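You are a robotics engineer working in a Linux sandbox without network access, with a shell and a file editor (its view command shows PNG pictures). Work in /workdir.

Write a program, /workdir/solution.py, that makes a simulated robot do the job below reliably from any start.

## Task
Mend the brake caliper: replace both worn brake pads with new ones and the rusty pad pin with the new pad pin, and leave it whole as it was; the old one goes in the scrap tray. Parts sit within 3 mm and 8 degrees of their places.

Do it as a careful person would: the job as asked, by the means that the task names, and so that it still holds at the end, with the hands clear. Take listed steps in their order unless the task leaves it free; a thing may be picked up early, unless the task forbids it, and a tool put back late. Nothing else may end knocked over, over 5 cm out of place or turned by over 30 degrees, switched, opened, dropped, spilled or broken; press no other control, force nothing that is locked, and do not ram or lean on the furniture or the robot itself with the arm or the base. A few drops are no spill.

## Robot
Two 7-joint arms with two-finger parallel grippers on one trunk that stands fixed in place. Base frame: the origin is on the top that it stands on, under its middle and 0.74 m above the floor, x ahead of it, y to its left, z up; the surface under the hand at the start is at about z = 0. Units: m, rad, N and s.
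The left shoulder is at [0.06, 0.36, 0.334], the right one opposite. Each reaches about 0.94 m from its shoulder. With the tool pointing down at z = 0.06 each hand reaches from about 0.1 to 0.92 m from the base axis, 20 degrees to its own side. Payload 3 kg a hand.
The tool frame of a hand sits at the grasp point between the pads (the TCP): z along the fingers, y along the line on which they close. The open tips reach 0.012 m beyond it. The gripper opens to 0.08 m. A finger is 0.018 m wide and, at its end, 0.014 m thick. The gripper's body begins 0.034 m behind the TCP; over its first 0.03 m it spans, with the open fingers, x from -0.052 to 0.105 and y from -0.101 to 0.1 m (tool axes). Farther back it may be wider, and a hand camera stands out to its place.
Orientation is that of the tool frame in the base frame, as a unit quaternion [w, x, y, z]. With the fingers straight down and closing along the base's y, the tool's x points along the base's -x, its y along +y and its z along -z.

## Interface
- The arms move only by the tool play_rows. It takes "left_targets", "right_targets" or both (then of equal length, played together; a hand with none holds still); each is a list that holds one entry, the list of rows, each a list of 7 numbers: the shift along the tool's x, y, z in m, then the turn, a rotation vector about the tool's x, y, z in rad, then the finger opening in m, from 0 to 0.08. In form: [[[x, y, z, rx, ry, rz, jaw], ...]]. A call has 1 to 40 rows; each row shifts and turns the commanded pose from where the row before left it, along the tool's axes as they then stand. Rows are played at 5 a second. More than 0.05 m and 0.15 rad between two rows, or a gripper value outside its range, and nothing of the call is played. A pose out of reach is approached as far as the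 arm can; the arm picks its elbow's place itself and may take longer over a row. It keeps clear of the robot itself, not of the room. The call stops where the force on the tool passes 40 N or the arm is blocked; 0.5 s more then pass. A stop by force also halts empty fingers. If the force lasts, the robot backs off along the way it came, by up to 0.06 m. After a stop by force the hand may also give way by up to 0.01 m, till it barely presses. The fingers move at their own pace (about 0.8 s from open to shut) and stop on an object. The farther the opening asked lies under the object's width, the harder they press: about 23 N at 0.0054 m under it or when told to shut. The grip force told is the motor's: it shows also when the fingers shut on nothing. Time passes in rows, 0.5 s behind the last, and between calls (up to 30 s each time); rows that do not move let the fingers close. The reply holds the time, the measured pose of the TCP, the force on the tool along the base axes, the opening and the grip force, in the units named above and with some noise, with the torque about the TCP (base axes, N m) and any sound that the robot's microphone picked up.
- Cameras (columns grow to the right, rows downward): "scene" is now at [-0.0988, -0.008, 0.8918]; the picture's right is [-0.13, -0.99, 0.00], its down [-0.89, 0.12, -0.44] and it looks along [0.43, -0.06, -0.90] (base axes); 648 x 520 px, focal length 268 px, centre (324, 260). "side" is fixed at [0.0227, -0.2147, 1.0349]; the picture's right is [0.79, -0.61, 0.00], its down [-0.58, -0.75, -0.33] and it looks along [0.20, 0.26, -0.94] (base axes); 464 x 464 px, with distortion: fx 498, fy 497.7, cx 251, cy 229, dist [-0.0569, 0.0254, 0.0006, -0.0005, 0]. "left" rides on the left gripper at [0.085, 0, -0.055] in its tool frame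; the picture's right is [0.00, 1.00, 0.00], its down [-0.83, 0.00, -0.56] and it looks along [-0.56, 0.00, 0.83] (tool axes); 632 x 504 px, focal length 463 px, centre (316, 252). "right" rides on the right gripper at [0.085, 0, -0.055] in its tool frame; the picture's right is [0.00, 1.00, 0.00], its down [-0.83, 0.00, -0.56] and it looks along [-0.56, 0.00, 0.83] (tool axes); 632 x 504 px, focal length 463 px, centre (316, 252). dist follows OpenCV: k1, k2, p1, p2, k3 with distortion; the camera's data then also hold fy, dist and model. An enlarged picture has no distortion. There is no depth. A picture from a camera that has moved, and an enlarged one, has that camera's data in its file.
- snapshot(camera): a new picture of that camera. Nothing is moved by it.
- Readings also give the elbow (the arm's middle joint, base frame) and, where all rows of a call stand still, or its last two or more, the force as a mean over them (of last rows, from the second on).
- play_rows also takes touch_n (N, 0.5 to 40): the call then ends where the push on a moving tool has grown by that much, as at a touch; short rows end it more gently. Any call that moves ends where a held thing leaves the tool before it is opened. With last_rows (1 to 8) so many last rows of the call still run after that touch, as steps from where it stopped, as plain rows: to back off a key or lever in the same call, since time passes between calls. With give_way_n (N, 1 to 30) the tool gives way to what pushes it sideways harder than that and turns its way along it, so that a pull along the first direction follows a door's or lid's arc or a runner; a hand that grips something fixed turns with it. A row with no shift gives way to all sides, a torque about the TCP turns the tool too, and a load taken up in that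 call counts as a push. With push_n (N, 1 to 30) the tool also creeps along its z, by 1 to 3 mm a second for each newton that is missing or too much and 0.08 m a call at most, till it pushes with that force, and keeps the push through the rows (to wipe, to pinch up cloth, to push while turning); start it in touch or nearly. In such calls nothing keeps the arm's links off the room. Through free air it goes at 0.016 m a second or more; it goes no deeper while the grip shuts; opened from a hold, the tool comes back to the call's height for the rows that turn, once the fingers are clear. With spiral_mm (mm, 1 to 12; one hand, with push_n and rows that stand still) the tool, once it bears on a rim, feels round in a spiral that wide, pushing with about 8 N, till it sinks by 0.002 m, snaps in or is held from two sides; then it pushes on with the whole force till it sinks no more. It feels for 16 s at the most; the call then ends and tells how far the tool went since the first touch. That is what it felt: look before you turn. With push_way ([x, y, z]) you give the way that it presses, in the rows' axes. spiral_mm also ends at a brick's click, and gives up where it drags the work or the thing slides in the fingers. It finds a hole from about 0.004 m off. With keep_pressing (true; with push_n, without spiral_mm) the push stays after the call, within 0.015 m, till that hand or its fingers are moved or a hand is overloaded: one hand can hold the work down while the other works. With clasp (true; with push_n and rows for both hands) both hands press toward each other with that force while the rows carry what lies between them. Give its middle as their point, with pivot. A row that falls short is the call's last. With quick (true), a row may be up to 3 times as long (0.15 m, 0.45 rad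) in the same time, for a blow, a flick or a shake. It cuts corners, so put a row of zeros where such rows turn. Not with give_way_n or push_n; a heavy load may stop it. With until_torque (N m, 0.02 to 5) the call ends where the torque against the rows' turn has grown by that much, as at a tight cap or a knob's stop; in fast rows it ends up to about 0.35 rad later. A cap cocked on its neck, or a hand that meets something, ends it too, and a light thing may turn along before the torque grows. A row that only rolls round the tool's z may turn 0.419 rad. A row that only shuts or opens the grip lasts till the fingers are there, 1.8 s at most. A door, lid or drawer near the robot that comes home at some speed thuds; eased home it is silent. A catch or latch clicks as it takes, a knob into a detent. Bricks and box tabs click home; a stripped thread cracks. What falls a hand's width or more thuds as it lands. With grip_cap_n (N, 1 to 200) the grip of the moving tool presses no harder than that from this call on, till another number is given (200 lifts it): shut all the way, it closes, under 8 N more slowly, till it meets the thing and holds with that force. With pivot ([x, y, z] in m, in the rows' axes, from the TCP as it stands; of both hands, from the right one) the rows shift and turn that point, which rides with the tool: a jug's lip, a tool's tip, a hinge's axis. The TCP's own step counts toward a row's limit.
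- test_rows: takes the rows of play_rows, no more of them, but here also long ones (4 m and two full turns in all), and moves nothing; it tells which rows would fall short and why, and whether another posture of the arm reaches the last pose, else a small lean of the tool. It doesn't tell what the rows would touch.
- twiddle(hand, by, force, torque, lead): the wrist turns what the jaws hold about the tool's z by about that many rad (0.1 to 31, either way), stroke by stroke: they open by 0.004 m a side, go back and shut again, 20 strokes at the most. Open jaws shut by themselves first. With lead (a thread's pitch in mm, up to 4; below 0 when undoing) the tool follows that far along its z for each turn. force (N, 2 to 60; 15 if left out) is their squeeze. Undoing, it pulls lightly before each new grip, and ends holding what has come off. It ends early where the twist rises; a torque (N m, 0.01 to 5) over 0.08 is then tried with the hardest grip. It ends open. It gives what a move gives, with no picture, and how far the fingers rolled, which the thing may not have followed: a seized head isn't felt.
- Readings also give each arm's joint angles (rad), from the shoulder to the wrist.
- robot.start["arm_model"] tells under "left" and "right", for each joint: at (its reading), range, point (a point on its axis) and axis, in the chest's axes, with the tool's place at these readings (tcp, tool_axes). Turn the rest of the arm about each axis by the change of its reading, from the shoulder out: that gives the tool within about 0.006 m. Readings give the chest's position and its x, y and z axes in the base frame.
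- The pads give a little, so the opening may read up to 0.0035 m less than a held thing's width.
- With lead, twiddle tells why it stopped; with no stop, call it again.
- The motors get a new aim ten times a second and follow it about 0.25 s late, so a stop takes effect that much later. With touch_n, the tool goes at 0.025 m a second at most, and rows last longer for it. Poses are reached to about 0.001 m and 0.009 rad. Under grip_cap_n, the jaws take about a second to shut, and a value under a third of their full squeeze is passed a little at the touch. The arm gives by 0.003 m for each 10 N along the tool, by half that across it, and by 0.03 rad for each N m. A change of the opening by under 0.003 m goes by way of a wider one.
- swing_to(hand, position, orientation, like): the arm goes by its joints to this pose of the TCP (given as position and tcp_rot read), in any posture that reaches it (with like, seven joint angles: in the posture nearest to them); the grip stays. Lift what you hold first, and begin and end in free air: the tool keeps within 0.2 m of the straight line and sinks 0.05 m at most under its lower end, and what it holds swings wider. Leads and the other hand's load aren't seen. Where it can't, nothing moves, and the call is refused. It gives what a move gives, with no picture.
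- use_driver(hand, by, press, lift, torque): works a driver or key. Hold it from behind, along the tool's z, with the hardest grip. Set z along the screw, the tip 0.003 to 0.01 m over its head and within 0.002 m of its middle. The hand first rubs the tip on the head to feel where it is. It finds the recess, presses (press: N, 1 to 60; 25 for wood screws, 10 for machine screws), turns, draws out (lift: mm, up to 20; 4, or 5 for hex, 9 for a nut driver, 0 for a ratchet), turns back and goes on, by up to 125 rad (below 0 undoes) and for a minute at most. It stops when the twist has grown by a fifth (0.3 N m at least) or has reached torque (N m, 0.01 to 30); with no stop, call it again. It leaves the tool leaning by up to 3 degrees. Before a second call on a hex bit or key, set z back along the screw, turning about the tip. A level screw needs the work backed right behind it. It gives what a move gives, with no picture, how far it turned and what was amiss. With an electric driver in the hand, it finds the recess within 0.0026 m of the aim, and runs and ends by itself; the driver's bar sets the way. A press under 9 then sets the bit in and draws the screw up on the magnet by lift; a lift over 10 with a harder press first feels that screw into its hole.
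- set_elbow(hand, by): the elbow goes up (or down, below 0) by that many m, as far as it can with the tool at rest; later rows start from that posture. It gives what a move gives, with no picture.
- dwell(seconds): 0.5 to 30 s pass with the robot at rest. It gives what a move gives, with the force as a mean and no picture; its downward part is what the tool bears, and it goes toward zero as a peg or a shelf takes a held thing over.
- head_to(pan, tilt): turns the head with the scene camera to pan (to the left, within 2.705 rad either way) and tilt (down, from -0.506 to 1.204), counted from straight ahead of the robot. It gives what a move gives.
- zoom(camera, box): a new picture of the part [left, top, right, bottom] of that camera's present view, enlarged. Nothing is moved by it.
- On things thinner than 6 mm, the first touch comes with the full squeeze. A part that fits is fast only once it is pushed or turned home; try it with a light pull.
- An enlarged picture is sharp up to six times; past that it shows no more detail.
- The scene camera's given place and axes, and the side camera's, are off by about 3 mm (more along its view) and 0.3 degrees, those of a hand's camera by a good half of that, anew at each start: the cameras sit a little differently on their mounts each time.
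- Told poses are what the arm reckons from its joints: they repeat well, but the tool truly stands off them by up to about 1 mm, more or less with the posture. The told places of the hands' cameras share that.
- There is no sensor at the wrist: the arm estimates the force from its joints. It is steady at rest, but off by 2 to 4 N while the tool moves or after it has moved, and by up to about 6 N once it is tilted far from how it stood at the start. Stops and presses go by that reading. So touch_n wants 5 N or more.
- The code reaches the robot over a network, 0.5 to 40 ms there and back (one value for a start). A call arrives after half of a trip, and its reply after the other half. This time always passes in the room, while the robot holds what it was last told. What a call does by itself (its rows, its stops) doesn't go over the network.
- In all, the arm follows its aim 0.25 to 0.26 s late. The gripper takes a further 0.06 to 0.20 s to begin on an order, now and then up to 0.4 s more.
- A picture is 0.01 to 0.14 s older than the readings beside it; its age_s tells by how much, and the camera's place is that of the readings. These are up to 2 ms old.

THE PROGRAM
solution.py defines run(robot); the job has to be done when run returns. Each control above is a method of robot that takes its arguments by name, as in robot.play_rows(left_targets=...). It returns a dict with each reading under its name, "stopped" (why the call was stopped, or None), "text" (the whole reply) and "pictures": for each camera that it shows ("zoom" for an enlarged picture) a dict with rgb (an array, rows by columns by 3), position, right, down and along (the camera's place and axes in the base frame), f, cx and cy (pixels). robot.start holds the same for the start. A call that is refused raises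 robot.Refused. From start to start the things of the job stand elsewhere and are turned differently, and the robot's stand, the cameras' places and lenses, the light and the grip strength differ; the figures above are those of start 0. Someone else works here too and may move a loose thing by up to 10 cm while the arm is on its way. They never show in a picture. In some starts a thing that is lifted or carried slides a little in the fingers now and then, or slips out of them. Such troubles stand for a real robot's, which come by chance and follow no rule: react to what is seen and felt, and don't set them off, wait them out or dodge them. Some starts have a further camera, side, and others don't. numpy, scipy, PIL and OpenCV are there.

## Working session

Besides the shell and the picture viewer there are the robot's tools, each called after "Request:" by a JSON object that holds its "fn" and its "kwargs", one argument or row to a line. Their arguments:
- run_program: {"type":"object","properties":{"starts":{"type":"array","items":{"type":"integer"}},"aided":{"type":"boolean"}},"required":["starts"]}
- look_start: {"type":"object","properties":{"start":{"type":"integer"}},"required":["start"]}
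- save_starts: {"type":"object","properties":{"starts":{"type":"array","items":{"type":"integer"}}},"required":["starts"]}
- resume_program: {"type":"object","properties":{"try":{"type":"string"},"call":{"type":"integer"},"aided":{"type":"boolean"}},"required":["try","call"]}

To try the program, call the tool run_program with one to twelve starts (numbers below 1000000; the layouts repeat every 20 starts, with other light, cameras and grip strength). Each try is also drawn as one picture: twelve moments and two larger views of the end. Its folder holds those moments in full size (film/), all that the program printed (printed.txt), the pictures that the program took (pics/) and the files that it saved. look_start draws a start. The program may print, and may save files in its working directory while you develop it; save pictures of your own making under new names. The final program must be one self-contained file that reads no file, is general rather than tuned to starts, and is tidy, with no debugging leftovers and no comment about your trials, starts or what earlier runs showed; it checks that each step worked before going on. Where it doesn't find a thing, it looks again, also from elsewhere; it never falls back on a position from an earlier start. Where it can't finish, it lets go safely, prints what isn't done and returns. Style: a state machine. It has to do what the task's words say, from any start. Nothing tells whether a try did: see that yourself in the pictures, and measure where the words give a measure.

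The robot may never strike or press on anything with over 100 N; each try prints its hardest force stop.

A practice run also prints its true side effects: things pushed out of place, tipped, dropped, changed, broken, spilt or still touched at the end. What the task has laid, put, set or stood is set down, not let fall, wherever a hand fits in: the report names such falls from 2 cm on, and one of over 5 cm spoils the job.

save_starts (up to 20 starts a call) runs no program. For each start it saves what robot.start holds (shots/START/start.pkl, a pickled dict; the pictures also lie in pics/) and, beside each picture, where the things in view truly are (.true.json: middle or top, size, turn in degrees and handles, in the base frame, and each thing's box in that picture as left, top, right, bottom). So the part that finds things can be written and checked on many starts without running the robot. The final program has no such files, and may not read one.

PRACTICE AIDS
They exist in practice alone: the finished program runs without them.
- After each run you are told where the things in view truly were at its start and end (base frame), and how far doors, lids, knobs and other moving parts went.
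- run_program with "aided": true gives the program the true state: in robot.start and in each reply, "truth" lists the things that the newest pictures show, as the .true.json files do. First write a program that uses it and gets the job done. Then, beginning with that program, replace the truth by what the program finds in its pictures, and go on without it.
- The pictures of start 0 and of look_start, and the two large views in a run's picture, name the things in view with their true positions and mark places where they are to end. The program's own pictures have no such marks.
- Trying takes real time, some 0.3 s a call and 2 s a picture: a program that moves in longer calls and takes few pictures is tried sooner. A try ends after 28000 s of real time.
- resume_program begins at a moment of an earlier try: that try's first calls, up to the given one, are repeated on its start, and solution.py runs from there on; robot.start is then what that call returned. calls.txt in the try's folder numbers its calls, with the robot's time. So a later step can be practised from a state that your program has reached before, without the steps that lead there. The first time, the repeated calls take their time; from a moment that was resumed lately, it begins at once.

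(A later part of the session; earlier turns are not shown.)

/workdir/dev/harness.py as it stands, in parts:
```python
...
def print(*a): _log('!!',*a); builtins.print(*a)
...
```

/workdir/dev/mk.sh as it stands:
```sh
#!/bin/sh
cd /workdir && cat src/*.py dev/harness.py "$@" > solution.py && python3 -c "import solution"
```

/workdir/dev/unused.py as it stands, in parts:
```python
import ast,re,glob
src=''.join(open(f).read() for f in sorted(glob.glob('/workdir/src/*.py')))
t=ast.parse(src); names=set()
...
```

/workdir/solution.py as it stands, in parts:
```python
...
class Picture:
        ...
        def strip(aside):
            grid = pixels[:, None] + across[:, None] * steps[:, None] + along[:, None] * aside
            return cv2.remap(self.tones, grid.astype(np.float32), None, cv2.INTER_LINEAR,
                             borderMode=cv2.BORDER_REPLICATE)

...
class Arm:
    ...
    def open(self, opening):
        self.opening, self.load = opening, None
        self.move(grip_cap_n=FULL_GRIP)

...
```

```bash
cd /workdir && cat src/60_plans.py
```

```text
# ------------------------------------------------------------------------------------- planning

MOST_SLANT = 62.0
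REGRIP_COST = 30.0
PIN_STANDOFF = PIN_LENGTH + 5
PRESS_MARKS = {PAD: ((0, 0, 11), (0, 0, -30), (0, 21, -38), (0, -21, -38), (0, 21, -24), (0, -21, -24)),
               PIN: ((13, 0, 0), (-18, 0, 0), (-38, 0, 0))}


def shortfall(margin, needed, wanted):
    """From 0 where a margin is as wanted to 1 where it is just as needed; below that infinite."""
    return max(wanted - margin, 0) / (wanted - needed) if margin >= needed else np.inf


@dataclass
class Route:
    poses: list
    angles: np.ndarray          # of the joints at its beginning
    cost: float
    history: np.ndarray = None  # of the joint angles, until the hand is back from the place of work


@dataclass(eq=False)
class Plan:
    """One way for an arm to do a step."""
    arm: Arm
    tools: list                 # the tool's poses at the place of work
    width: float                # of what is between the fingers
    cost: float
    sidestep: tuple = NO_STEP   # from there to where the hand comes down and rises
    grip: Grip = None
    lifted: Part = None         # the part that is picked up
    laid: list = ()             # the poses that a part takes while it is laid down
    seat: np.ndarray = None     # the pose in the caliper at which a part is let go
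    onward: "Plan" = None       # the step after this one, which has to be possible as well
    opening: float = None       # the widest for which there is room
    route: Route = None

    def __post_init__(self):
        span, roll = self.arm.posture(self.tools[-1])
        self.cost += slant(self.tools[-1]) / 15 + 3 * shortfall(180 - abs(roll), 10, 55)
        self.cost += 8 * shortfall(norm(span), 130, 300) + 3 * shortfall(720 - norm(span), 5, 70)
        self.cost += self.onward.cost if self.onward else 0

    def way_in(self, far, near):
        """The poses from one distance before the place of work to another."""
        return [backed(self.tools[0], length, self.sidestep)
                for length in (far, np.clip(norm(self.sidestep), near, far), near)]

    def visit(self):
        """The poses from the travel height to the place of work and back."""
        return [*self.way_in(np.inf, 0),
                *(backed(self.tools[-1], length, self.sidestep) for length in (0, norm(self.sidestep), np.inf))]

    def resembles(self, other):
        apart = np.abs(self.tools[0] - other.tools[0])
        return self.arm is other.arm and apart[:, :3].max() < 0.2 and apart.max() < 10

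    def crowding(self, bench, *checks, slack=0.0):
        """The cost of how near points come to things; a check is points, gaps needed and wanted, and a weight."""
        cost = 0.0
        for points, needed, wanted, weight in checks:
            if cost < np.inf:
                points = np.reshape(points, (-1, 3))
                gap = min(bench.room(points, wanted), self.arm.neighbour.gaps(points, wanted).min())
                cost += weight * shortfall(gap + slack, needed, wanted)
        return cost

    def hindrance(self, bench, slack=0.0):
        """The cost of tight spots for the hand on its way in and out; infinite where there is no room."""
        lengths = (0, 12, 30, 50, 75, 110, 160, 220, 290)
        tools = [self.tools[-1], *(backed(self.tools[0], length, self.sidestep) for length in lengths)]
        if distance(self.tools[0], self.tools[-1]) > 5:
            tools += [backed(self.tools[-1], length) for length in lengths[2::2]]
        tools = np.array(tools)
        for spare, risk in ((12, 0.0), (6, 1.5)):
            self.opening = min(self.width + spare, 80.0)
            tips = place(tools, finger_skin(self.opening + (8 if self.laid else 0)))
            cost = risk + self.crowding(bench, (tips, 0.1, 1, 0.5), slack=slack)
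            if cost < np.inf:
                break
        if self.laid and cost < np.inf:
            swept = place(np.array(self.laid), self.arm.load.model.skin)
            swept[..., 2] = np.maximum(swept[..., 2], swept[..., 2].min() + 8)
            cost += self.crowding(bench, (swept[:-1], 2.5, 5, 2), (swept[-1], -10, 5, 8))
        if cost < np.inf:
            cost += 12 * shortfall(off_feet(place(tools[:2], HAND_SKIN)).min(), 82, 112)
            cost += self.crowding(bench, (place(tools, HAND_BONES), ARM_RADIUS, ARM_RADIUS + 10, 1),
                                  (place(tools, HAND_SKIN), 4, 20, 4), slack=2 * slack)
        if self.lifted and cost < np.inf:
            cost += 3 * shortfall(bench.clearance(self.lifted, tools[2:] @ inv(self.grip.pose)).min(), -4, -1)
        return cost + (self.onward.hindrance(bench, slack) if self.onward and cost < np.inf else 0)

    def strain(self, bench, route):
        """The cost of how the whole arm moves on a route and at the place of work."""
        linkage, tools = self.arm.linkage, np.array(route.poses[2:-2])
        passage = np.array(waypoints(route.poses[1], route.poses[2:], 35, 12))
        if self.crowding(bench, (place(tools, finger_skin(80)), 30, 31, 1), (place(tools, HAND_SKIN), 10, 11, 1),
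                         (place(passage[min(1, len(passage) - 1):], HAND_SKIN[::2]), 0, 1, 1)) == np.inf:
            return np.inf
        route.history = linkage.follow(route.angles, route.poses + self.visit())
        if route.history is None:
            return np.inf
        history = route.history[min(3, len(route.history) - 1):]
        leeway, twist = np.abs(history[:, None] - linkage.limits).min(), abs(history[-1, 2])
        bones = [linkage.bones(angles) for angles in history]
        return (4 * shortfall(leeway, 0, 0.1) + 2 * max(twist - 0.7, 0)
                + self.crowding(bench, (bones, ARM_RADIUS, ARM_RADIUS + 30, 4)))

    def rehearse(self, bench, outsets=None):
        """Chooses the best route from one of the outsets, and gives its cost."""
        visit = self.visit()
        routes = [Route([start, *self.arm.route(start, visit[0], height)], angles, cost + height / 1000)
                  for start, angles, cost in outsets or self.arm.outsets() for height in (TRAVEL_HEIGHT, 400, 500)]
        cost, self.route = next(cheapest(routes, lambda route: self.strain(bench, route)), (np.inf, None))
        if self.onward and self.route:
            cost += self.onward.rehearse(bench, [(visit[-1], self.route.history[-1], 0.0)])
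        return cost


def cheapest(plans, *surcharges, limit=np.inf):
    """The plans with their whole costs, cheapest first. A surcharge is worked out only when it may matter."""
    queue = [(plan.cost, number, 0, plan) for number, plan in enumerate(plans)]
    heapq.heapify(queue)
    while queue and queue[0][0] < limit:
        cost, number, paid, plan = heapq.heappop(queue)
        if paid == len(surcharges):
            yield cost, plan
        else:
            heapq.heappush(queue, (cost + surcharges[paid](plan), number, paid + 1, plan))


def sidesteps(tool):
    """Steps by which a leaning hand may come in under something, with their costs."""
    yield NO_STEP, 0.0
    if slant(tool) > 10:
        back = -unit(tool[:3, 2] * (1, 1, 0))
        yield 30 * back + 30 * UP, 0.5
        yield 70 * back + 25 * UP, 1.0


def lookouts(arm, eye, target, rolls):
    """Plans to hold the camera at the eye, with the target in the free upper part of its picture."""
    camera = shift(*eye) @ turn(*tipped(-UP, np.subtract(target, eye))) @ DOWN
    for roll in rolls:
        tool = camera @ turn(z=roll) @ turn(x=-15 if arm.load else -4) @ inv(arm.mount)
        yield Plan(arm, [tool], 80.0, norm(rotation_between(arm.aim, tool)) / 90)


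def vantages(spot):
    """Eyes and spots on the table to look at, in ever wider rings around a spot."""
    for aside, outward in (([(0, 0)], 0), (circle(150, 4), 0.4), (circle(240, 6), 1)):
        for offset in aside:
            eye = np.clip(spot[:2] + offset, (150, -380), (440, 380))
            yield np.append(eye, 480), np.append(spot[:2] + np.multiply(offset, outward), 0)


def fittings(arm, bench, part, grip, held):
    """Plans to bring a part that is held so to a free seat in the caliper."""
    if not grip.proper:
        return
    if part.model is PIN:
        choices = [(PIN_SEAT @ turn(x=roll), (PIN_STANDOFF, 1.5), 0.0) for roll in (0, -20, 20)]
        held = squared(held)
    else:
        choices = [(seat @ shift(z=height), (0,), height / 4)
                   for seat in bench.free_seats(part) for height in (0, 6, 12)]
    for seat, stations, cost in choices:
        tools = [bench.caliper.pose @ seat @ shift(x) @ inv(held) for x in stations]
        if slant(tools[0]) < MOST_SLANT:
            yield Plan(arm, tools, grip.width, cost, seat=seat)


def cost_to_reach_into(arm, bench, tray):
    plans = [Plan(arm, [spot @ shift(z=20) @ turn(z=yaw) @ DOWN], TAB_WIDTH, 0.0)
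             for spot, _ in tray_spots(tray, PAD) for yaw in range(0, 360, 45)]
    return np.mean(sorted(min(plan.cost + plan.hindrance(bench), 10) for plan in plans)[:8])


def usable(grips, bench, part):
    """The grips for which there is room right at the part, each with the risk that the fingers snag as they close."""
    def room(points, *apart):
        if not len(grips):
            return np.zeros(0)
        return bench.room([place(part.pose @ grip.pose, points(grip)) for grip in grips], 5, *apart)

    grips = np.array([grip for grip in grips if slant(part.pose @ grip.pose) < MOST_SLANT])
    grips = grips[room(lambda grip: finger_skin(min(grip.width + 6, 80))) > 0.1]
    grips = grips[room(lambda _: HAND_SKIN[::3]) > 4]
    wide, shut = room(lambda grip: finger_skin(grip.width + 12), part), room(lambda grip: finger_skin(grip.width), part)
    return zip(grips, 3 * np.maximum(np.minimum(wide, 1.5) - shut, 0))


def pickings(arms, bench, part, grips):
    """Plans to pick a part up; those from which it gets to its place easily cost less."""
    depth = bench.depth_in_bore(part.pose) if part.model is PIN else 0
    guided = depth > 0 or part.model is PAD and part.pose[2, 2] > 0.95
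    scrapping = {arm: cost_to_reach_into(arm, bench, bench.tray) for arm in arms if not part.seats}
    for (grip, risk), arm in itertools.product(usable(grips, bench, part), arms):
        tool = part.pose @ grip.pose
        tools = [tool, shift(*bench.caliper.pose[:3, 0] * depth) @ tool]
        if part.seats:
            sequels = [(plan, 0.0) for plan in fittings(arm, bench, part, grip, inv(grip.pose))]
            sequels.append((None, REGRIP_COST))
        else:
            sequels = [(None, scrapping[arm])]
        steps = [(NO_STEP, 0.0)] if guided else sidesteps(tool)
        for (step, detour), (onward, delay) in itertools.product(steps, sequels):
            yield Plan(arm, tools, grip.width, grip.cost + risk + detour + delay, step, grip, None if guided else part,
                       onward=onward)


def hinging(load, pitch, lean):
    """Poses of tool and pad while the pad, with its foot pressed on the ground, hinges in the fingers to a lean."""
    hinge = place(load.pose, [PAD_HINGE])[0]
    tools, poses = [], []
    for angle in np.linspace(0, lean - pitch - lean_in_hand(load.pose), 7):
        held = about(hinge, turn(y=angle)) @ load.pose
        pose = DOWN @ turn(y=pitch) @ held
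        poses.append(PAD.resting(shift(*-place(pose, [(0, 0, -PAD_FOOT)])[0]) @ pose, -0.7))
        tools.append(poses[-1] @ inv(held))
    return tools, poses


def lean_in_hand(held):
    """How far the foot of a held pad has swung toward the camera."""
    return np.degrees(np.arctan2(-held[0, 2], -held[2, 2]))


def toppled(model, pose):
    """The pose in which a part ends that is let go while it leans on its lowest point."""
    corners = place(pose, model.corners)
    return model.resting(levelled(model, pose, corners[corners[:, 2].argmin()]), 0)


def ways_to_lay(load, grip):
    """Ways to lay a held part flat near the origin: the poses of the tool and of the part, and a cost."""
    for side, pitch in itertools.product(SIDES, (20, 12, 0)):
        if grip.proper and grip.width == TAB_WIDTH and 10 < pitch + side * lean_in_hand(load.pose) < 70:
            tools, poses = hinging(load, side * pitch, side * 76)
            yield tools, [*poses, toppled(PAD, poses[-1])], (20 - pitch) / 10 + (side < 0)
    axis = (DOWN @ load.pose)[:3, 0]
    for aim in [axis * (1, 1, 0)] if load.model is PIN else [UP, -UP]:
        levelling = tipped(axis, aim)
        for angle in {min(norm(levelling), limit) for limit in (0, 15, 30, 45) if norm(levelling) - limit < 65}:
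            for roll in (0, -20, 20) if load.model is PIN else (0,):
                pose = load.model.resting(turn(*unit(levelling) * angle) @ DOWN @ load.pose @ turn(x=roll), 0.3)
                jut = np.clip(0.5 - place(pose @ inv(load.pose), finger_skin(grip.width + 20))[:, 2].min(), 0, 10)
                pose = shift(z=jut) @ pose      # the fingertips may reach the ground before the part does
                yield [pose @ inv(load.pose)], [pose, toppled(load.model, pose)], (norm(levelling) - angle) / 8 + jut


def layings(arm, grip, ways, spots):
    """Plans for these ways of setting the held part down, at each spot (a pose and a cost) and turned every way."""
    for (tools, poses, cost), (spot, remoteness), yaw in itertools.product(ways, spots, range(0, 360, 30)):
        frame = spot @ turn(z=yaw) @ shift(*-place(poses[-1], [arm.load.model.middle])[0, :2])
        yield Plan(arm, frame @ tools, grip.width, cost + remoteness + (yaw % 90 > 0), laid=list(frame @ poses))


def prospect(arms, bench, part, pose):
    """How much harder than usual it would be to go on with a part that lies so."""
    part.pose = pose
    plans = pickings(arms, bench, part, [grip for grip in GRIPS[part.model] if grip.proper and grip.cost < 3])
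    ranking = cheapest(plans, lambda plan: plan.hindrance(bench),
                       lambda plan: plan.rehearse(bench, [(plan.arm.ready, READY_ANGLES, 0.0)]), limit=REGRIP_COST)
    cost, _ = next(ranking, (REGRIP_COST + 5, None))
    part.pose = None
    return max(cost - (17 if part.model is PAD else 7), 0)


def tray_spots(tray, model):
    """Spots in the tray; those that leave the most room for the other parts cost least."""
    best = (34, 0) if model is PIN else (24, 38)
    for x, y in itertools.product((-best[0], 0, best[0]), (-38, 0, 38)):
        yield tray.pose @ shift(x, y, TRAY_FLOOR), norm(np.abs((x, y)) - best) / 15


def strokes(bench, part):
    """Strokes by which a fingertip may drag a lying part: how hemmed in it would end, and the stroke's two ends."""
    top = place(part.pose, part.model.corners)[:, 2].max()
    marks = [mark for mark in place(part.pose, PRESS_MARKS[part.model]) if bench.room([mark], 10, part) < 8]
    angles = (0, 20, -20, 180, 160, -160) if part.model is PIN else range(0, 360, 20)   # aside, a pin only rolls
    for angle, length in itertools.product(angles, (30, 60)):
        way = length * turn(z=heading(part.pose) + angle)[:3, 0]
        if bench.clearance(part, [shift(*share * way) @ part.pose for share in (0.25, 0.5, 0.75, 1)]).min() > -1.5:
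            over = [(part.middle + way) * (1, 1, 0) + 60 * UP]
            confinement = sum((1 - thing.gaps(over, 150)[0] / 150) ** 2 for thing in bench.others(*bench.parts))
            for mark in marks:
                start = np.append(mark[:2], top + 2)
                yield confinement, (start, start + way)


def presses():
    """Poses of the tool in which its lowest fingertip stands on the origin, each with its opening."""
    for yaw, pitch, side in itertools.product(range(0, 360, 15), (20, 0, -20, -40, -50), SIDES):
        for roll, opening in ((3, 12), (22, 12), (3, 80), (12, 80), (22, 80)):
            tool = turn(z=yaw) @ DOWN @ turn(y=pitch) @ turn(x=side * roll)
            points = place(tool, finger_skin(opening))
            lowest = points[:, 2].min()
            yield shift(*-points[points[:, 2] < lowest + 1.5, :2].mean(0), -lowest) @ tool, opening


def draggings(arms, bench, part):
    """Plans to press a fingertip on a part that no hand can grasp, and to drag it toward the open."""
    tools, openings = map(np.array, zip(*presses()))
    tips = np.array([place(tool, finger_skin(opening)) for tool, opening in zip(tools, openings)])
    hands, plans = place(tools, HAND_SKIN[::3]), []
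    for confinement, ends in sorted(strokes(bench, part), key=lambda stroke: stroke[0]):
        free = np.flatnonzero(bench.room(tips + ends[0], 1) > 0.5)
        for end in ends:
            free = free[(bench.room(hands[free] + end, 5) > 4) & (off_feet(hands[free] + end) > 100)]
        plans += [Plan(arm, [shift(*end) @ tools[index] for end in ends], openings[index] - 12, 30 * confinement)
                  for index in free for arm in arms]
        if len(plans) > 600:
            break
    return plans
```

```bash
cd /workdir && python3 - <<'E'
import glob,re,ast
files=sorted(glob.glob('src/*.py'))
before=ast.dump(ast.parse(open('solution.py').read()))
for i,f in enumerate(files):
    t=open(f).read().strip('\n')+'\n'
    t=re.sub(r'\n{4,}','\n\n\n',t)
    open(f,'w').write(('\n\n' if i else '')+t)
s=''.join(open(f).read() for f in files)
open('solution.py','w').write(s)
print('same program:',before==ast.dump(ast.parse(s)))
print('runs of >2 blank lines:',len(re.findall(r'\n{4,}',s)),' trailing blanks:',len(re.findall(r' +\n',s)))
E
grep -n -B3 "^# -----" solution.py | head -60; echo; grep -n "#" solution.py | grep -v "^.*# -----" | cut -c1-170; md5sum solution.py; wc -l solution.py
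```

```text
same program: True
runs of >2 blank lines: 0  trailing blanks: 0
16-from scipy.spatial.transform import Rotation
17-
18-
19:# ---------------------------------------------------------------------------------------- poses
--
115-DOWN = turn(x=180)
116-
117-
118:# --------------------------------------------------------------------------------------- shapes
--
253-    return points[((points == low) | (points == high)).any(1)]
254-
255-
256:# ------------------------------------------------------------------------ the things of the job
--
470-GRIPS = {PAD: list(pad_grips()), PIN: list(pin_grips())}
471-
472-
473:# --------------------------------------------------------------------------------------- seeing
--
684-        return distinct((shift(x, y) @ pose for _, x, y, pose in found), 6 * self.cell, count)
685-
686-
687:# --------------------------------------------------------------------------------------- moving
--
983-        raise Trouble(f"the {self.side} camera does not show its fingers")
984-
985-
986:# ------------------------------------------------------------------------------------ the bench
--
1238-                and self.room(spot + 1.3 * patch + 8 * UP, 8) > 7]
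1239-
1240-
1241:# ------------------------------------------------------------------------------------- planning
--
1556-    return plans
1557-
1558-
1559:# -------------------------------------------------------------------------------------- the job

136:        # An edge is its two ends and the normals of the two faces that meet there.
260:# A pad: the origin is in its hole, z runs up the tab, and the lining lies toward -x.
262:PAD_HINGE = (0.0, 0.0, 8.0)     # where the fingers hold the tab by its edges
271:# A pin: the origin is under its head, which lies toward +x.
274:PIN_SLOPE = 4.5                 # as it lies on level ground
280:# The caliper: the origin is on the pin's axis over the disc, and the pin's head lies toward +x.
298:# The wooden holder of the new parts, the tray, the leaflet and the wire rack have their origins on the table.
328:# The robot's post, the feet of its arms and the far end of its work space, in the base frame.
338:# A parked arm, with the origin under its shoulder.
344:# A hand, in its tool frame.
385:    pose: np.ndarray = None     # where it was last seen
402:    source: Thing = None        # what it sits in at first,
403:    berth: np.ndarray = None    # and its pose in that
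404:    seats: tuple = ()           # the poses in the caliper where it may end; none for scrap
410:    pose: np.ndarray            # of the tool, in the part's frame
413:    proper: bool = False        # the part can be fitted from this grip
414:    square: "Grip" = None       # for a skewed grip: the one into which the fingers may turn the part
425:        # Only a corner of each finger gets at the tab of a pad that lies flat.
475:FEWEST_POINTS = 20      # of an outline in view, to judge it by
573:    match: float = 0.0          # how well the outline in view lies on edges
574:    in_view: float = 0.0        # the share of the outline that is in view
575:    extent: int = 0             # the number of its points in view
710:FAST, STEADY, GENTLE, SLOW, CREEPING = 45.0, 20.0, 5.0, 2.5, 1.0    # mm in a row
713:MOST_LAG = 8.0          # of the tool behind its goal at the end of a move
714:FULL_GRIP = 200.0       # N
802:        self.aim = self.tool        # rows are counted from the pose that was last asked for
803:        self.exit = None            # where it has to pass before it may rise
805:        self.load = None            # the part in the fingers, with its pose in the tool frame
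989:SURE_MATCH = {PAD: 0.42, PIN: 0.43}     # for a part that might be anywhere
991:RUST_HUE = 0.8                          # green over red is less than this on rust, more on new metal
992:HEADINGS = {LEAFLET: range(-140, -39, 5), RACK: range(-40, 41, 5)}      # these two face the robot
1027:        self.parts = [      # in the order of the work
1258:    angles: np.ndarray          # of the joints at its beginning
1260:    history: np.ndarray = None  # of the joint angles, until the hand is back from the place of work
1267:    tools: list                 # the tool's poses at the place of work
1268:    width: float                # of what is between the fingers
1270:    sidestep: tuple = NO_STEP   # from there to where the hand comes down and rises
1272:    lifted: Part = None         # the part that is picked up
1273:    laid: list = ()             # the poses that a part takes while it is laid down
1274:    seat: np.ndarray = None     # the pose in the caliper at which a part is let go
1275:    onward: "Plan" = None       # the step after this one, which has to be possible as well
1276:    opening: float = None       # the widest for which there is room
1489:                pose = shift(z=jut) @ pose      # the fingertips may reach the ground before the part does
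1522:    angles = (0, 20, -20, 180, 160, -160) if part.model is PIN else range(0, 360, 20)   # aside, a pin only rolls
1562:    SURVEY = auto()         # calibrate the cameras and look over the bench
1563:    TAKE_STOCK = auto()     # see which way the caliper faces and where the parts sit
1564:    CHOOSE = auto()         # decide what is to be done next
1565:    SEARCH = auto()         # look for a missing thing from several sides
1566:    APPROACH = auto()       # bring a hand over the part and look at it closely
1567:    DRAG = auto()           # slide a fallen part out of a spot where it cannot be grasped
1569:    DRAW_OUT = auto()       # take the part clear and see how it sits in the fingers
1573:    SET_ASIDE = auto()      # lay a part on the table to take it anew
1574:    INSPECT = auto()        # look over the finished work
1588:HINGE_GRIP, DRAG_PUSH, PAD_PUSH, PIN_PUSH, MOST_PULL = 6.0, 12.0, 14.0, 26.0, 30.0   # N
1589:PROBES = ((0, -0.8), (0, -2.6), (1.8, -0.8), (-1.8, -0.8), (0, 1))  # where the pin's tip feels for the bore, in turn
1601:        self.plan = None                    # of the latest pick
1602:        self.attempt, self.failures = None, []      # the latest plan, and those that came to grief
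1615:            except Exception as trouble:    # whatever it is, the job ends with the hands empty and clear
1631:    # Helpers of the states
1758:    # The states
1931:        # The foot enters well clear of the housing's edge, then moves out so that the lining passes the disc.
de80c3958f7c51dcc1a826a814261f77  solution.py
2013 solution.py
```

Request:
{"fn": "run_program", "kwargs": {
  "starts": [113,114,115,116,117,118,119,120,121,122,123,124]
}}

```text
start 113: the program ran to its end; ended at 611 s after 495 calls; force stops 0; side effects: none; picture: runs/054_start113/film.png
truly, at the start (base frame, m): new brake pad middle [0.348, -0.205, 0.044], turned -68.0 degrees; new brake pad middle [0.329, -0.159, 0.044], turned -68.0 degrees; new pad pin middle [0.281, -0.206, 0.027], turned 59.0 degrees; worn brake pad middle [0.283, -0.047, 0.168], turned -105.0 degrees; worn brake pad middle [0.287, -0.033, 0.168], turned 75.0 degrees; rusty pad pin middle [0.283, -0.046, 0.181], turned -105.0 degrees; scrap tray top [0.295, 0.118, 0.004], turned -86.0 degrees; brake leaflet middle [0.555, -0.061, 0.133], turned -97.0 degrees
truly, at the end (base frame, m): new brake pad middle [0.287, -0.034, 0.168], turned 75.0 degrees; new brake pad middle [0.283, -0.047, 0.168], turned -105.0 degrees; new pad pin middle [0.283, -0.046, 0.181], turned -16.0 degrees; worn brake pad middle [0.335, 0.094, 0.009], turned 95.0 degrees; worn brake pad middle [0.254, 0.139, 0.009], turned -177.0 degrees; rusty pad pin middle [0.294, 0.153, 0.009], turned -70.0 degrees; scrap tray top [0.295, 0.118, 0.004], turned -86.0 degrees
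FIT_PIN, the new pin: it slipped out of the fingers
SET_ASIDE, the new pin: it slipped out of the fingers
DRAW_OUT, the new pin: it slipped out of the fingers
Done: the new pads and the new pin are in the caliper, the old ones in the scrap tray.

start 114: the program ran to its end; ended at 470 s after 379 calls; force stops 0; side effects: none; picture: runs/054_start114/film.png
truly, at the start (base frame, m): new brake pad middle [0.173, -0.075, 0.044], turned -113.0 degrees; new brake pad middle [0.193, -0.029, 0.044], turned -113.0 degrees; new pad pin middle [0.124, -0.029, 0.027], turned 18.0 degrees; worn brake pad middle [0.233, 0.103, 0.168], turned -105.0 degrees; worn brake pad middle [0.237, 0.117, 0.168], turned 75.0 degrees; rusty pad pin middle [0.233, 0.104, 0.181], turned -105.0 degrees; scrap tray top [0.31, 0.263, 0.004], turned -94.0 degrees; brake leaflet middle [0.541, 0.064, 0.133], turned -83.0 degrees
truly, at the end (base frame, m): new brake pad middle [0.233, 0.103, 0.168], turned -105.0 degrees; new brake pad middle [0.236, 0.116, 0.168], turned 75.0 degrees; new pad pin middle [0.233, 0.104, 0.181], turned 162.0 degrees; worn brake pad middle [0.346, 0.235, 0.009], turned -6.0 degrees; worn brake pad middle [0.272, 0.267, 0.009], turned -6.0 degrees; rusty pad pin middle [0.315, 0.3, 0.009], turned -109.0 degrees; scrap tray top [0.311, 0.264, 0.004], turned -94.0 degrees
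SCRAP, the rusty pin: something is in the way where it was to lie
SET_ASIDE, the new pin: it slipped out of the fingers
Done: the new pads and the new pin are in the caliper, the old ones in the scrap tray.

start 115: the program ran to its end; ended at 395 s after 316 calls; force stops 0; side effects: none; picture: runs/054_start115/film.png
truly, at the start (base frame, m): new brake pad middle [0.209, -0.15, 0.044], turned -97.0 degrees; new brake pad middle [0.215, -0.101, 0.044], turned -97.0 degrees; new pad pin middle [0.15, -0.119, 0.027], turned 33.0 degrees; worn brake pad middle [0.233, 0.003, 0.168], turned -105.0 degrees; worn brake pad middle [0.237, 0.017, 0.168], turned 75.0 degrees; rusty pad pin middle [0.233, 0.004, 0.181], turned -105.0 degrees; scrap tray top [0.207, 0.195, 0.004], turned -58.0 degrees; brake leaflet middle [0.516, 0.008, 0.133], turned -91.0 degrees
truly, at the end (base frame, m): new brake pad middle [0.234, 0.004, 0.168], turned -105.0 degrees; new brake pad middle [0.237, 0.017, 0.168], turned 75.0 degrees; new pad pin middle [0.233, 0.004, 0.181], turned 163.0 degrees; worn brake pad middle [0.25, 0.194, 0.009], turned 30.0 degrees; worn brake pad middle [0.173, 0.176, 0.009], turned 22.0 degrees; rusty pad pin middle [0.19, 0.226, 0.009], turned 12.0 degrees; scrap tray top [0.207, 0.195, 0.004], turned -58.0 degrees
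DRAW_OUT, the second new pad: it slipped out of the fingers
Done: the new pads and the new pin are in the caliper, the old ones in the scrap tray.

start 116: the program ran to its end; ended at 404 s after 354 calls; force stops 0; side effects: none; picture: runs/054_start116/film.png
truly, at the start (base frame, m): new brake pad middle [0.379, -0.218, 0.044], turned -89.0 degrees; new brake pad middle [0.378, -0.168, 0.044], turned -89.0 degrees; new pad pin middle [0.316, -0.195, 0.027], turned 36.0 degrees; worn brake pad middle [0.283, -0.047, 0.168], turned -105.0 degrees; worn brake pad middle [0.287, -0.033, 0.168], turned 75.0 degrees; rusty pad pin middle [0.283, -0.046, 0.181], turned -105.0 degrees; scrap tray top [0.237, 0.163, 0.004], turned -64.0 degrees; brake leaflet middle [0.596, -0.07, 0.133], turned -85.0 degrees
truly, at the end (base frame, m): new brake pad middle [0.283, -0.047, 0.168], turned -105.0 degrees; new brake pad middle [0.287, -0.033, 0.168], turned 75.0 degrees; new pad pin middle [0.283, -0.046, 0.181], turned -15.0 degrees; worn brake pad middle [0.282, 0.156, 0.009], turned 116.0 degrees; worn brake pad middle [0.211, 0.123, 0.009], turned 13.0 degrees; rusty pad pin middle [0.224, 0.196, 0.009], turned 99.0 degrees; scrap tray top [0.237, 0.163, 0.004], turned -64.0 degrees
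DRAW_OUT, the new pin: it slipped out of the fingers
Done: the new pads and the new pin are in the caliper, the old ones in the scrap tray.

start 117: the program ran to its end; ended at 354 s after 274 calls; force stops 0; side effects: none; picture: runs/054_start117/film.png
truly, at the start (base frame, m): new brake pad middle [0.191, -0.144, 0.044], turned -100.0 degrees; new brake pad middle [0.2, -0.095, 0.044], turned -100.0 degrees; new pad pin middle [0.133, -0.11, 0.027], turned 30.0 degrees; worn brake pad middle [0.233, 0.003, 0.168], turned -105.0 degrees; worn brake pad middle [0.237, 0.017, 0.168], turned 75.0 degrees; rusty pad pin middle [0.233, 0.004, 0.181], turned -105.0 degrees; scrap tray top [0.197, 0.201, 0.004], turned -66.0 degrees; brake leaflet middle [0.53, -0.047, 0.133], turned -89.0 degrees
truly, at the end (base frame, m): new brake pad middle [0.233, 0.004, 0.168], turned -105.0 degrees; new brake pad middle [0.237, 0.017, 0.168], turned 75.0 degrees; new pad pin middle [0.233, 0.004, 0.181], turned -45.0 degrees; worn brake pad middle [0.243, 0.193, 0.009], turned 114.0 degrees; worn brake pad middle [0.17, 0.164, 0.009], turned 23.0 degrees; rusty pad pin middle [0.182, 0.235, 0.009], turned 36.0 degrees; scrap tray top [0.197, 0.201, 0.004], turned -66.0 degrees
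Done: the new pads and the new pin are in the caliper, the old ones in the scrap tray.

start 118: the program ran to its end; ended at 360 s after 274 calls; force stops 0; side effects: none; picture: runs/054_start118/film.png
truly, at the start (base frame, m): new brake pad middle [0.269, -0.214, 0.044], turned -112.0 degrees; new brake pad middle [0.288, -0.168, 0.044], turned -112.0 degrees; new pad pin middle [0.219, -0.169, 0.027], turned 13.0 degrees; worn brake pad middle [0.233, 0.003, 0.168], turned -105.0 degrees; worn brake pad middle [0.237, 0.017, 0.168], turned 75.0 degrees; rusty pad pin middle [0.233, 0.004, 0.181], turned -105.0 degrees; scrap tray top [0.166, 0.183, 0.004], turned -90.0 degrees; brake leaflet middle [0.497, -0.055, 0.133], turned -87.0 degrees; pad holder middle [0.255, -0.182, 0.014], turned -112.0 degrees
truly, at the end (base frame, m): new brake pad middle [0.234, 0.004, 0.168], turned -105.0 degrees; new brake pad middle [0.237, 0.016, 0.168], turned 75.0 degrees; new pad pin middle [0.233, 0.004, 0.181], turned -25.0 degrees; worn brake pad middle [0.203, 0.183, 0.009], turned 24.0 degrees; worn brake pad middle [0.127, 0.21, 0.009], turned -94.0 degrees; rusty pad pin middle [0.202, 0.221, 0.009], turned -72.0 degrees; scrap tray top [0.166, 0.183, 0.004], turned -89.0 degrees
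Done: the new pads and the new pin are in the caliper, the old ones in the scrap tray.

start 119: the program ran to its end; ended at 340 s after 274 calls; force stops 0; side effects: none; picture: runs/054_start119/film.png
truly, at the start (base frame, m): new brake pad middle [0.377, -0.101, 0.044], turned -86.0 degrees; new brake pad middle [0.374, -0.051, 0.044], turned -86.0 degrees; new pad pin middle [0.313, -0.081, 0.027], turned 43.0 degrees; worn brake pad middle [0.283, 0.053, 0.168], turned -105.0 degrees; worn brake pad middle [0.287, 0.067, 0.168], turned 75.0 degrees; rusty pad pin middle [0.283, 0.054, 0.181], turned -105.0 degrees; scrap tray top [0.308, 0.222, 0.004], turned -112.0 degrees; brake leaflet middle [0.607, 0.023, 0.133], turned -94.0 degrees; pad holder middle [0.351, -0.077, 0.014], turned -86.0 degrees
truly, at the end (base frame, m): new brake pad middle [0.283, 0.054, 0.168], turned -105.0 degrees; new brake pad middle [0.287, 0.067, 0.168], turned 75.0 degrees; new pad pin middle [0.283, 0.054, 0.181], turned -36.0 degrees; worn brake pad middle [0.352, 0.232, 0.009], turned 66.0 degrees; worn brake pad middle [0.263, 0.215, 0.009], turned 68.0 degrees; rusty pad pin middle [0.321, 0.256, 0.009], turned 84.0 degrees; scrap tray top [0.308, 0.224, 0.004], turned -112.0 degrees
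Done: the new pads and the new pin are in the caliper, the old ones in the scrap tray.

start 120: the program ran to its end; ended at 469 s after 352 calls; force stops 0; side effects: none; picture: runs/054_start120/film.png
truly, at the start (base frame, m): new brake pad middle [0.229, -0.221, 0.044], turned -68.0 degrees; new brake pad middle [0.211, -0.175, 0.044], turned -68.0 degrees; new pad pin middle [0.162, -0.223, 0.027], turned 57.0 degrees; worn brake pad middle [0.233, -0.047, 0.168], turned -105.0 degrees; worn brake pad middle [0.237, -0.033, 0.168], turned 75.0 degrees; rusty pad pin middle [0.233, -0.046, 0.181], turned -105.0 degrees; scrap tray top [0.188, 0.125, 0.004], turned -80.0 degrees; brake leaflet middle [0.452, -0.155, 0.133], turned -97.0 degrees
truly, at the end (base frame, m): new brake pad middle [0.234, -0.046, 0.168], turned -105.0 degrees; new brake pad middle [0.237, -0.033, 0.168], turned 75.0 degrees; new pad pin middle [0.233, -0.046, 0.181], turned -18.0 degrees; worn brake pad middle [0.221, 0.154, 0.009], turned 99.0 degrees; worn brake pad middle [0.147, 0.142, 0.009], turned 101.0 degrees; rusty pad pin middle [0.188, 0.125, 0.009], turned -36.0 degrees; scrap tray top [0.188, 0.125, 0.004], turned -80.0 degrees
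Done: the new pads and the new pin are in the caliper, the old ones in the scrap tray.

start 121: the program ran to its end; ended at 334 s after 274 calls; force stops 0; side effects: none; picture: runs/054_start121/film.png
truly, at the start (base frame, m): new brake pad middle [0.185, -0.202, 0.044], turned -71.0 degrees; new brake pad middle [0.169, -0.154, 0.044], turned -71.0 degrees; new pad pin middle [0.118, -0.199, 0.027], turned 54.0 degrees; worn brake pad middle [0.283, -0.097, 0.168], turned -105.0 degrees; worn brake pad middle [0.287, -0.083, 0.168], turned 75.0 degrees; rusty pad pin middle [0.283, -0.096, 0.181], turned -105.0 degrees; scrap tray top [0.319, 0.064, 0.004], turned -88.0 degrees; brake leaflet middle [0.566, -0.204, 0.133], turned -102.0 degrees
truly, at the end (base frame, m): new brake pad middle [0.287, -0.083, 0.168], turned 75.0 degrees; new brake pad middle [0.283, -0.096, 0.168], turned -105.0 degrees; new pad pin middle [0.283, -0.096, 0.181], turned -166.0 degrees; worn brake pad middle [0.283, 0.036, 0.009], turned 92.0 degrees; worn brake pad middle [0.358, 0.04, 0.009], turned 94.0 degrees; rusty pad pin middle [0.318, 0.097, 0.009], turned 28.0 degrees; scrap tray top [0.319, 0.064, 0.004], turned -88.0 degrees
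Done: the new pads and the new pin are in the caliper, the old ones in the scrap tray.

start 122: the program ran to its end; ended at 345 s after 274 calls; force stops 0; side effects: none; picture: runs/054_start122/film.png
truly, at the start (base frame, m): new brake pad middle [0.261, -0.184, 0.044], turned -110.0 degrees; new brake pad middle [0.278, -0.137, 0.044], turned -110.0 degrees; new pad pin middle [0.21, -0.14, 0.027], turned 15.0 degrees; worn brake pad middle [0.283, 0.003, 0.168], turned -105.0 degrees; worn brake pad middle [0.287, 0.017, 0.168], turned 75.0 degrees; rusty pad pin middle [0.283, 0.004, 0.181], turned -105.0 degrees; scrap tray top [0.242, 0.179, 0.004], turned -96.0 degrees; brake leaflet middle [0.49, -0.024, 0.133], turned -85.0 degrees
truly, at the end (base frame, m): new brake pad middle [0.283, 0.004, 0.168], turned -105.0 degrees; new brake pad middle [0.286, 0.017, 0.168], turned 75.0 degrees; new pad pin middle [0.283, 0.004, 0.181], turned -172.0 degrees; worn brake pad middle [0.203, 0.16, 0.009], turned 178.0 degrees; worn brake pad middle [0.277, 0.15, 0.009], turned 83.0 degrees; rusty pad pin middle [0.245, 0.216, 0.009], turned 63.0 degrees; scrap tray top [0.242, 0.18, 0.004], turned -96.0 degrees
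Done: the new pads and the new pin are in the caliper, the old ones in the scrap tray.

start 123: the program ran to its end; ended at 944 s after 752 calls; force stops 0; side effects: none; picture: runs/054_start123/film.png
truly, at the start (base frame, m): new brake pad middle [0.19, -0.114, 0.044], turned -105.0 degrees; new brake pad middle [0.203, -0.066, 0.044], turned -105.0 degrees; new pad pin middle [0.136, -0.075, 0.027], turned 25.0 degrees; worn brake pad middle [0.233, 0.053, 0.168], turned -105.0 degrees; worn brake pad middle [0.237, 0.067, 0.168], turned 75.0 degrees; rusty pad pin middle [0.233, 0.054, 0.181], turned -105.0 degrees; scrap tray top [0.225, 0.222, 0.004], turned -102.0 degrees; brake leaflet middle [0.483, -0.004, 0.133], turned -87.0 degrees
truly, at the end (base frame, m): new brake pad middle [0.233, 0.054, 0.168], turned -105.0 degrees; new brake pad middle [0.3, -0.12, 0.005], turned 0.0 degrees; new pad pin middle [0.136, -0.075, 0.027], turned 12.0 degrees; worn brake pad middle [0.225, 0.223, 0.009], turned 47.0 degrees; worn brake pad middle [0.183, 0.261, 0.014], turned -11.0 degrees; rusty pad pin middle [0.232, 0.258, 0.009], turned -70.0 degrees; scrap tray top [0.225, 0.222, 0.004], turned -102.0 degrees
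FIT_PAD, the second new pad: it slipped out of the fingers
SET_ASIDE, the second new pad: it has slid in the fingers
DRAW_OUT, the second new pad: it slipped out of the fingers
DRAW_OUT, the second new pad: it slipped out of the fingers
SET_ASIDE, the second new pad: it slipped out of the fingers
FIT_PAD, the second new pad: it slipped out of the fingers
DRAW_OUT, the second new pad: it slipped out of the fingers
DRAW_OUT, the second new pad: it slipped out of the fingers
Not done: the second new pad is not in its seat; the new pin is not in its seat.

start 124: the program ran to its end; ended at 340 s after 274 calls; force stops 0; side effects: none; picture: runs/054_start124/film.png
truly, at the start (base frame, m): new brake pad middle [0.269, -0.255, 0.044], turned -124.0 degrees; new brake pad middle [0.297, -0.213, 0.044], turned -124.0 degrees; new pad pin middle [0.23, -0.2, 0.027], turned 1.0 degrees; worn brake pad middle [0.283, -0.047, 0.168], turned -105.0 degrees; worn brake pad middle [0.287, -0.033, 0.168], turned 75.0 degrees; rusty pad pin middle [0.283, -0.046, 0.181], turned -105.0 degrees; scrap tray top [0.234, 0.148, 0.004], turned -74.0 degrees; brake leaflet middle [0.496, -0.126, 0.133], turned -92.0 degrees
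truly, at the end (base frame, m): new brake pad middle [0.283, -0.046, 0.168], turned -105.0 degrees; new brake pad middle [0.287, -0.034, 0.168], turned 75.0 degrees; new pad pin middle [0.283, -0.046, 0.181], turned -24.0 degrees; worn brake pad middle [0.278, 0.134, 0.009], turned 105.0 degrees; worn brake pad middle [0.188, 0.158, 0.009], turned 111.0 degrees; rusty pad pin middle [0.227, 0.174, 0.009], turned 100.0 degrees; scrap tray top [0.234, 0.148, 0.004], turned -74.0 degrees
Done: the new pads and the new pin are in the caliper, the old ones in the scrap tray.
```

View /workdir/runs/054_start123/film.png

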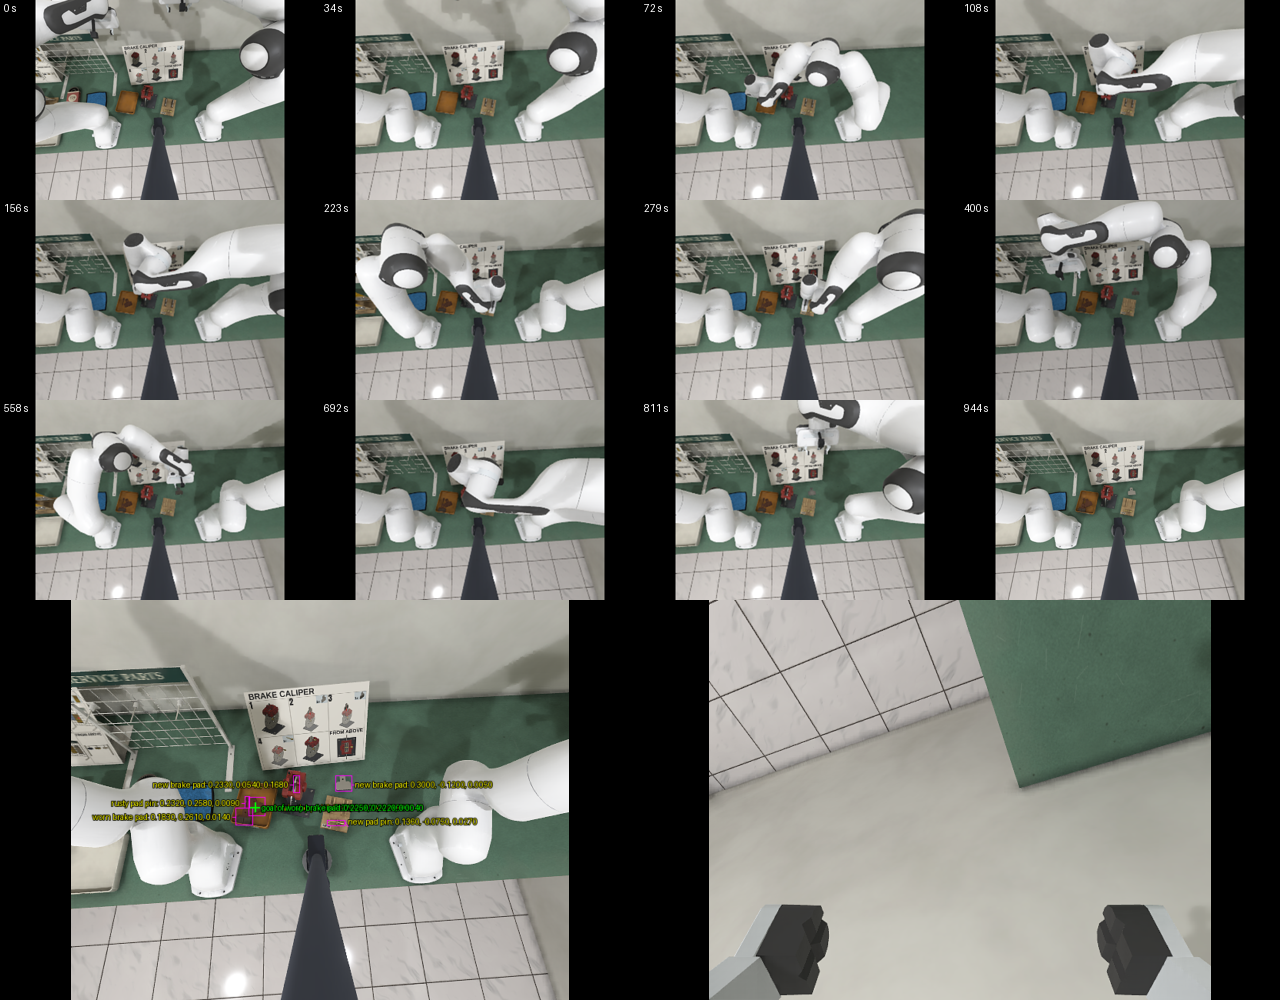

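```bash
cd /workdir; ls runs/054_start123; ls runs/054_start123/pics | wc -l; head -5 runs/054_start123/calls.txt | cut -c1-300; grep -n "left the tool\|slip" runs/054_start123/calls.txt | cut -c1-300; cat dev/harness.py | head -120
```

```text
calls.txt
film
film.png
pics
printed.txt
solution.py
466
1 3.0 s play_rows
2 3.8 s swing_to
3 4.9 s play_rows
4 5.7 s play_rows
5 5.7 s snapshot


# ======================= development harness =======================
import resource, pickle, time, traceback, builtins
np.set_printoptions(precision=1, suppress=True, linewidth=220)
_LOG=[]; _PICS=[]; _FITS=[]; _ST={'t':0,'truth':None,'calls':0}
_NAMES={id(v):k for k,v in dict(PAD=PAD,PIN=PIN,CALIPER=CALIPER,HOLDER=HOLDER,TRAY=TRAY,LEAFLET=LEAFLET,RACK=RACK).items()}
def _log(*a): _LOG.append(' '.join(str(x) for x in a))
def print(*a): _log('!!',*a); builtins.print(*a)
def _six(a,b): return np.r_[(inv(a)@b)[:3,3],rotation_between(a,b)]
_picture=Arm.picture
def _pic(self,*a,**k):
    p=_picture(self,*a,**k); p.index=len(_PICS)
    job=_ST['job']
    _PICS.append(dict(jpg=cv2.imencode('.png',p.rgb,[cv2.IMWRITE_PNG_COMPRESSION,1])[1],f=p.focal,cx=p.centre[0]+.5,cy=p.centre[1]+.5,white=self.white,pose=p.pose,tool=self.tool,gap=self.gap,side=self.side,tag=_ST.get('state'),truth=_ST['truth'],
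        load=self.load and (_NAMES[id(self.load.model)],self.load.pose),bench=[None if t.pose is None else t.pose.copy() for t in job.bench.things]))
    return p
Arm.picture=_pic
_fit=fit
def fit(model,pose,picture,doubt,hiders=()):
    s=_fit(model,pose,picture,doubt,hiders); pictures=[picture]
    _FITS.append((_NAMES.get(id(model),'fingers'),[p.index for p in pictures],pose,s.pose,s.match,s.in_view,s.weight,doubt))
    return s
def _true(part):
    t=_ST['truth'] or []; t=t if isinstance(t,list) else t.get('things',[])
    k=[w for w in ('rusty','worn','new pad','new pin') if w in part.name][0]; k={'new pad':'new brake','new pin':'new pad pin'}.get(k,k)
    return ' true '+str([[round(1000*c) for c in x['centre']] for x in t if k in x['name']])
def _wrap(cls,name,label):
    f=getattr(cls,name)
    def g(self,*a,**k):
        n=len(_FITS); t=time.process_time(); r=f(self,*a,**k)
        fs=[x for x in _FITS[n:] if (r and x[3] is r[0].pose if name=='hunt_part' else x[1]==_FITS[-1][1])]
        if fs:
            b=max(fs,key=lambda x:x[6]); _log('   ',name,label(self,a),b[0],'->',bool(r),f'w {b[6]:.2f} m {b[4]:.2f} v {b[5]:.2f} pic',b[1],'d',_six(b[2],b[3]),'at',b[3][:3,3],f'cpu {time.process_time()-t:.1f}')
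        else: _log('   ',name,label(self,a),'->',bool(r))
        return r
    setattr(cls,name,g)
for _n in ('confirm','hunt_fixture','hunt_part'):
    if hasattr(Bench,_n): _wrap(Bench,_n,lambda s,a:a[0].name)
_wrap(Job,'find_part',lambda s,a:a[0].name+_true(a[0])); _wrap(Job,'see_load',lambda s,a:str(_six(DOWN,s.arm.load.pose))); _wrap(Arm,'calibrate',lambda s,a:s.side)
_best=Job.best_plan
def _bp(self,plans,*sur):
    t=time.process_time(); n=_ST.get('tests',0)
    try: p=_best(self,plans,*sur)
    except NoRoom: _log('    no plan; tests',_ST.get('tests',0)-n,f'cpu {time.process_time()-t:.1f}'); raise
    T=p.tools[-1]; _log('    plan',p.arm.side,f'cost {p.cost:.1f}+{p.hindrance(self.bench):.1f} at',T[:3,3],f'head {heading(T):.0f} slant {slant(T):.0f} roll {p.arm.posture(T)[1]:.0f} strain {p.strain(self.bench,p.route):.1f} route {p.route.cost:.1f} step {norm(p.sidestep):.0f}','grip',p.grip and (p.grip.width,p.grip.cost,p.grip.proper),'onward',bool(p.onward),'tests',_ST.get('tests',0)-n,f'cpu {time.process_time()-t:.1f}')
    return p
Job.best_plan=_bp
def _state(name):
    f=getattr(Job,name)
    def g(self):
        _ST['state']=name
        if name!='choose': _log(f"[{_ST['t']:.0f}s call {_ST['calls']}]",name.upper(),self.part.name,f"{resource.getrusage(0).ru_maxrss//1024}MB")
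        return f(self)
    setattr(Job,name,g)
for _s in State:
    if _s is not State.END: _state(_s.name.lower())
_after=Job.after_trouble
def _at(self,state,trouble):
    if not isinstance(trouble,Trouble): print('UNEXPECTED Error',traceback.format_exc())
    return _after(self,state,trouble)
Job.after_trouble=_at
class _Robot:
    def __init__(s,r):
        s.r=r; s.start=dict(r.start); s.Refused=r.Refused; s.start['pictures']=dict(s.start.get('pictures') or {})
        for h in ('left','right'):
            if h not in s.start['pictures']: s.start['pictures'][h]=r.snapshot(camera=h)['pictures'][h]
    def __getattr__(s,n):
        f=getattr(s.r,n)
        def g(**k):
            _ST['calls']+=1
            if _ST['calls']>1100: raise KeyboardInterrupt('too many calls')
            if n=='play_rows' and _INJECT:
                r=_inject(s,k)
                if r is not None: return r
            r=f(**k)
            if r.get('truth'): _ST['truth']=r['truth']
            if n=='test_rows':
                _ST['tests']=_ST.get('tests',0)+1
                if 'fall short' in r['text']: _log('       x',r['text'][:170].replace('\n',' '))
            if n=='swing_to':
                d=np.array(r[k['hand']+'_joint angles'])-k['like']
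                if np.abs(d).max()>0.25 or r['stopped']: _log('       swing',k['hand'],k['like'][0],'off',d,r['stopped'])
            if n=='play_rows':
                _ST['t']=r['t']; h='left' if 'left_targets' in k else 'right'
                x=[l for l in r['text'].split('\n') if not l.startswith(('t:','left_','right_','chest','head','right joints','left joints','stops so far'))]
                F=np.array(r[h+'_contact_force'])
                if x or norm(F)>6.5 or 'touch_n' in k or ('grip_cap_n' in k and _ST.get('state') not in ('draw_out','survey')):
                    _log('      ',h[0],r['t'],{a:b for a,b in k.items() if 'targets' not in a},'p',np.array(r[h+'_position'])*1000,'F',F,'gap',round(r[h+'_finger_gap']*1000,1),r[h+'_grasp_force'],[y[:150] if 'as much as' not in y else 'TOUCH' for y in x])
            return r
        return g
_INJECT=None
def run(robot):
    job=_ST['job']=Job(_Robot(robot))
    if '_prepare' in globals(): _prepare(job,robot)
    try: job.run()
    except BaseException: print(traceback.format_exc())
    open('log.txt','w').write('\n'.join(_LOG)+'\n'); pickle.dump((_PICS,_FITS),open('log.pkl','wb'))
```

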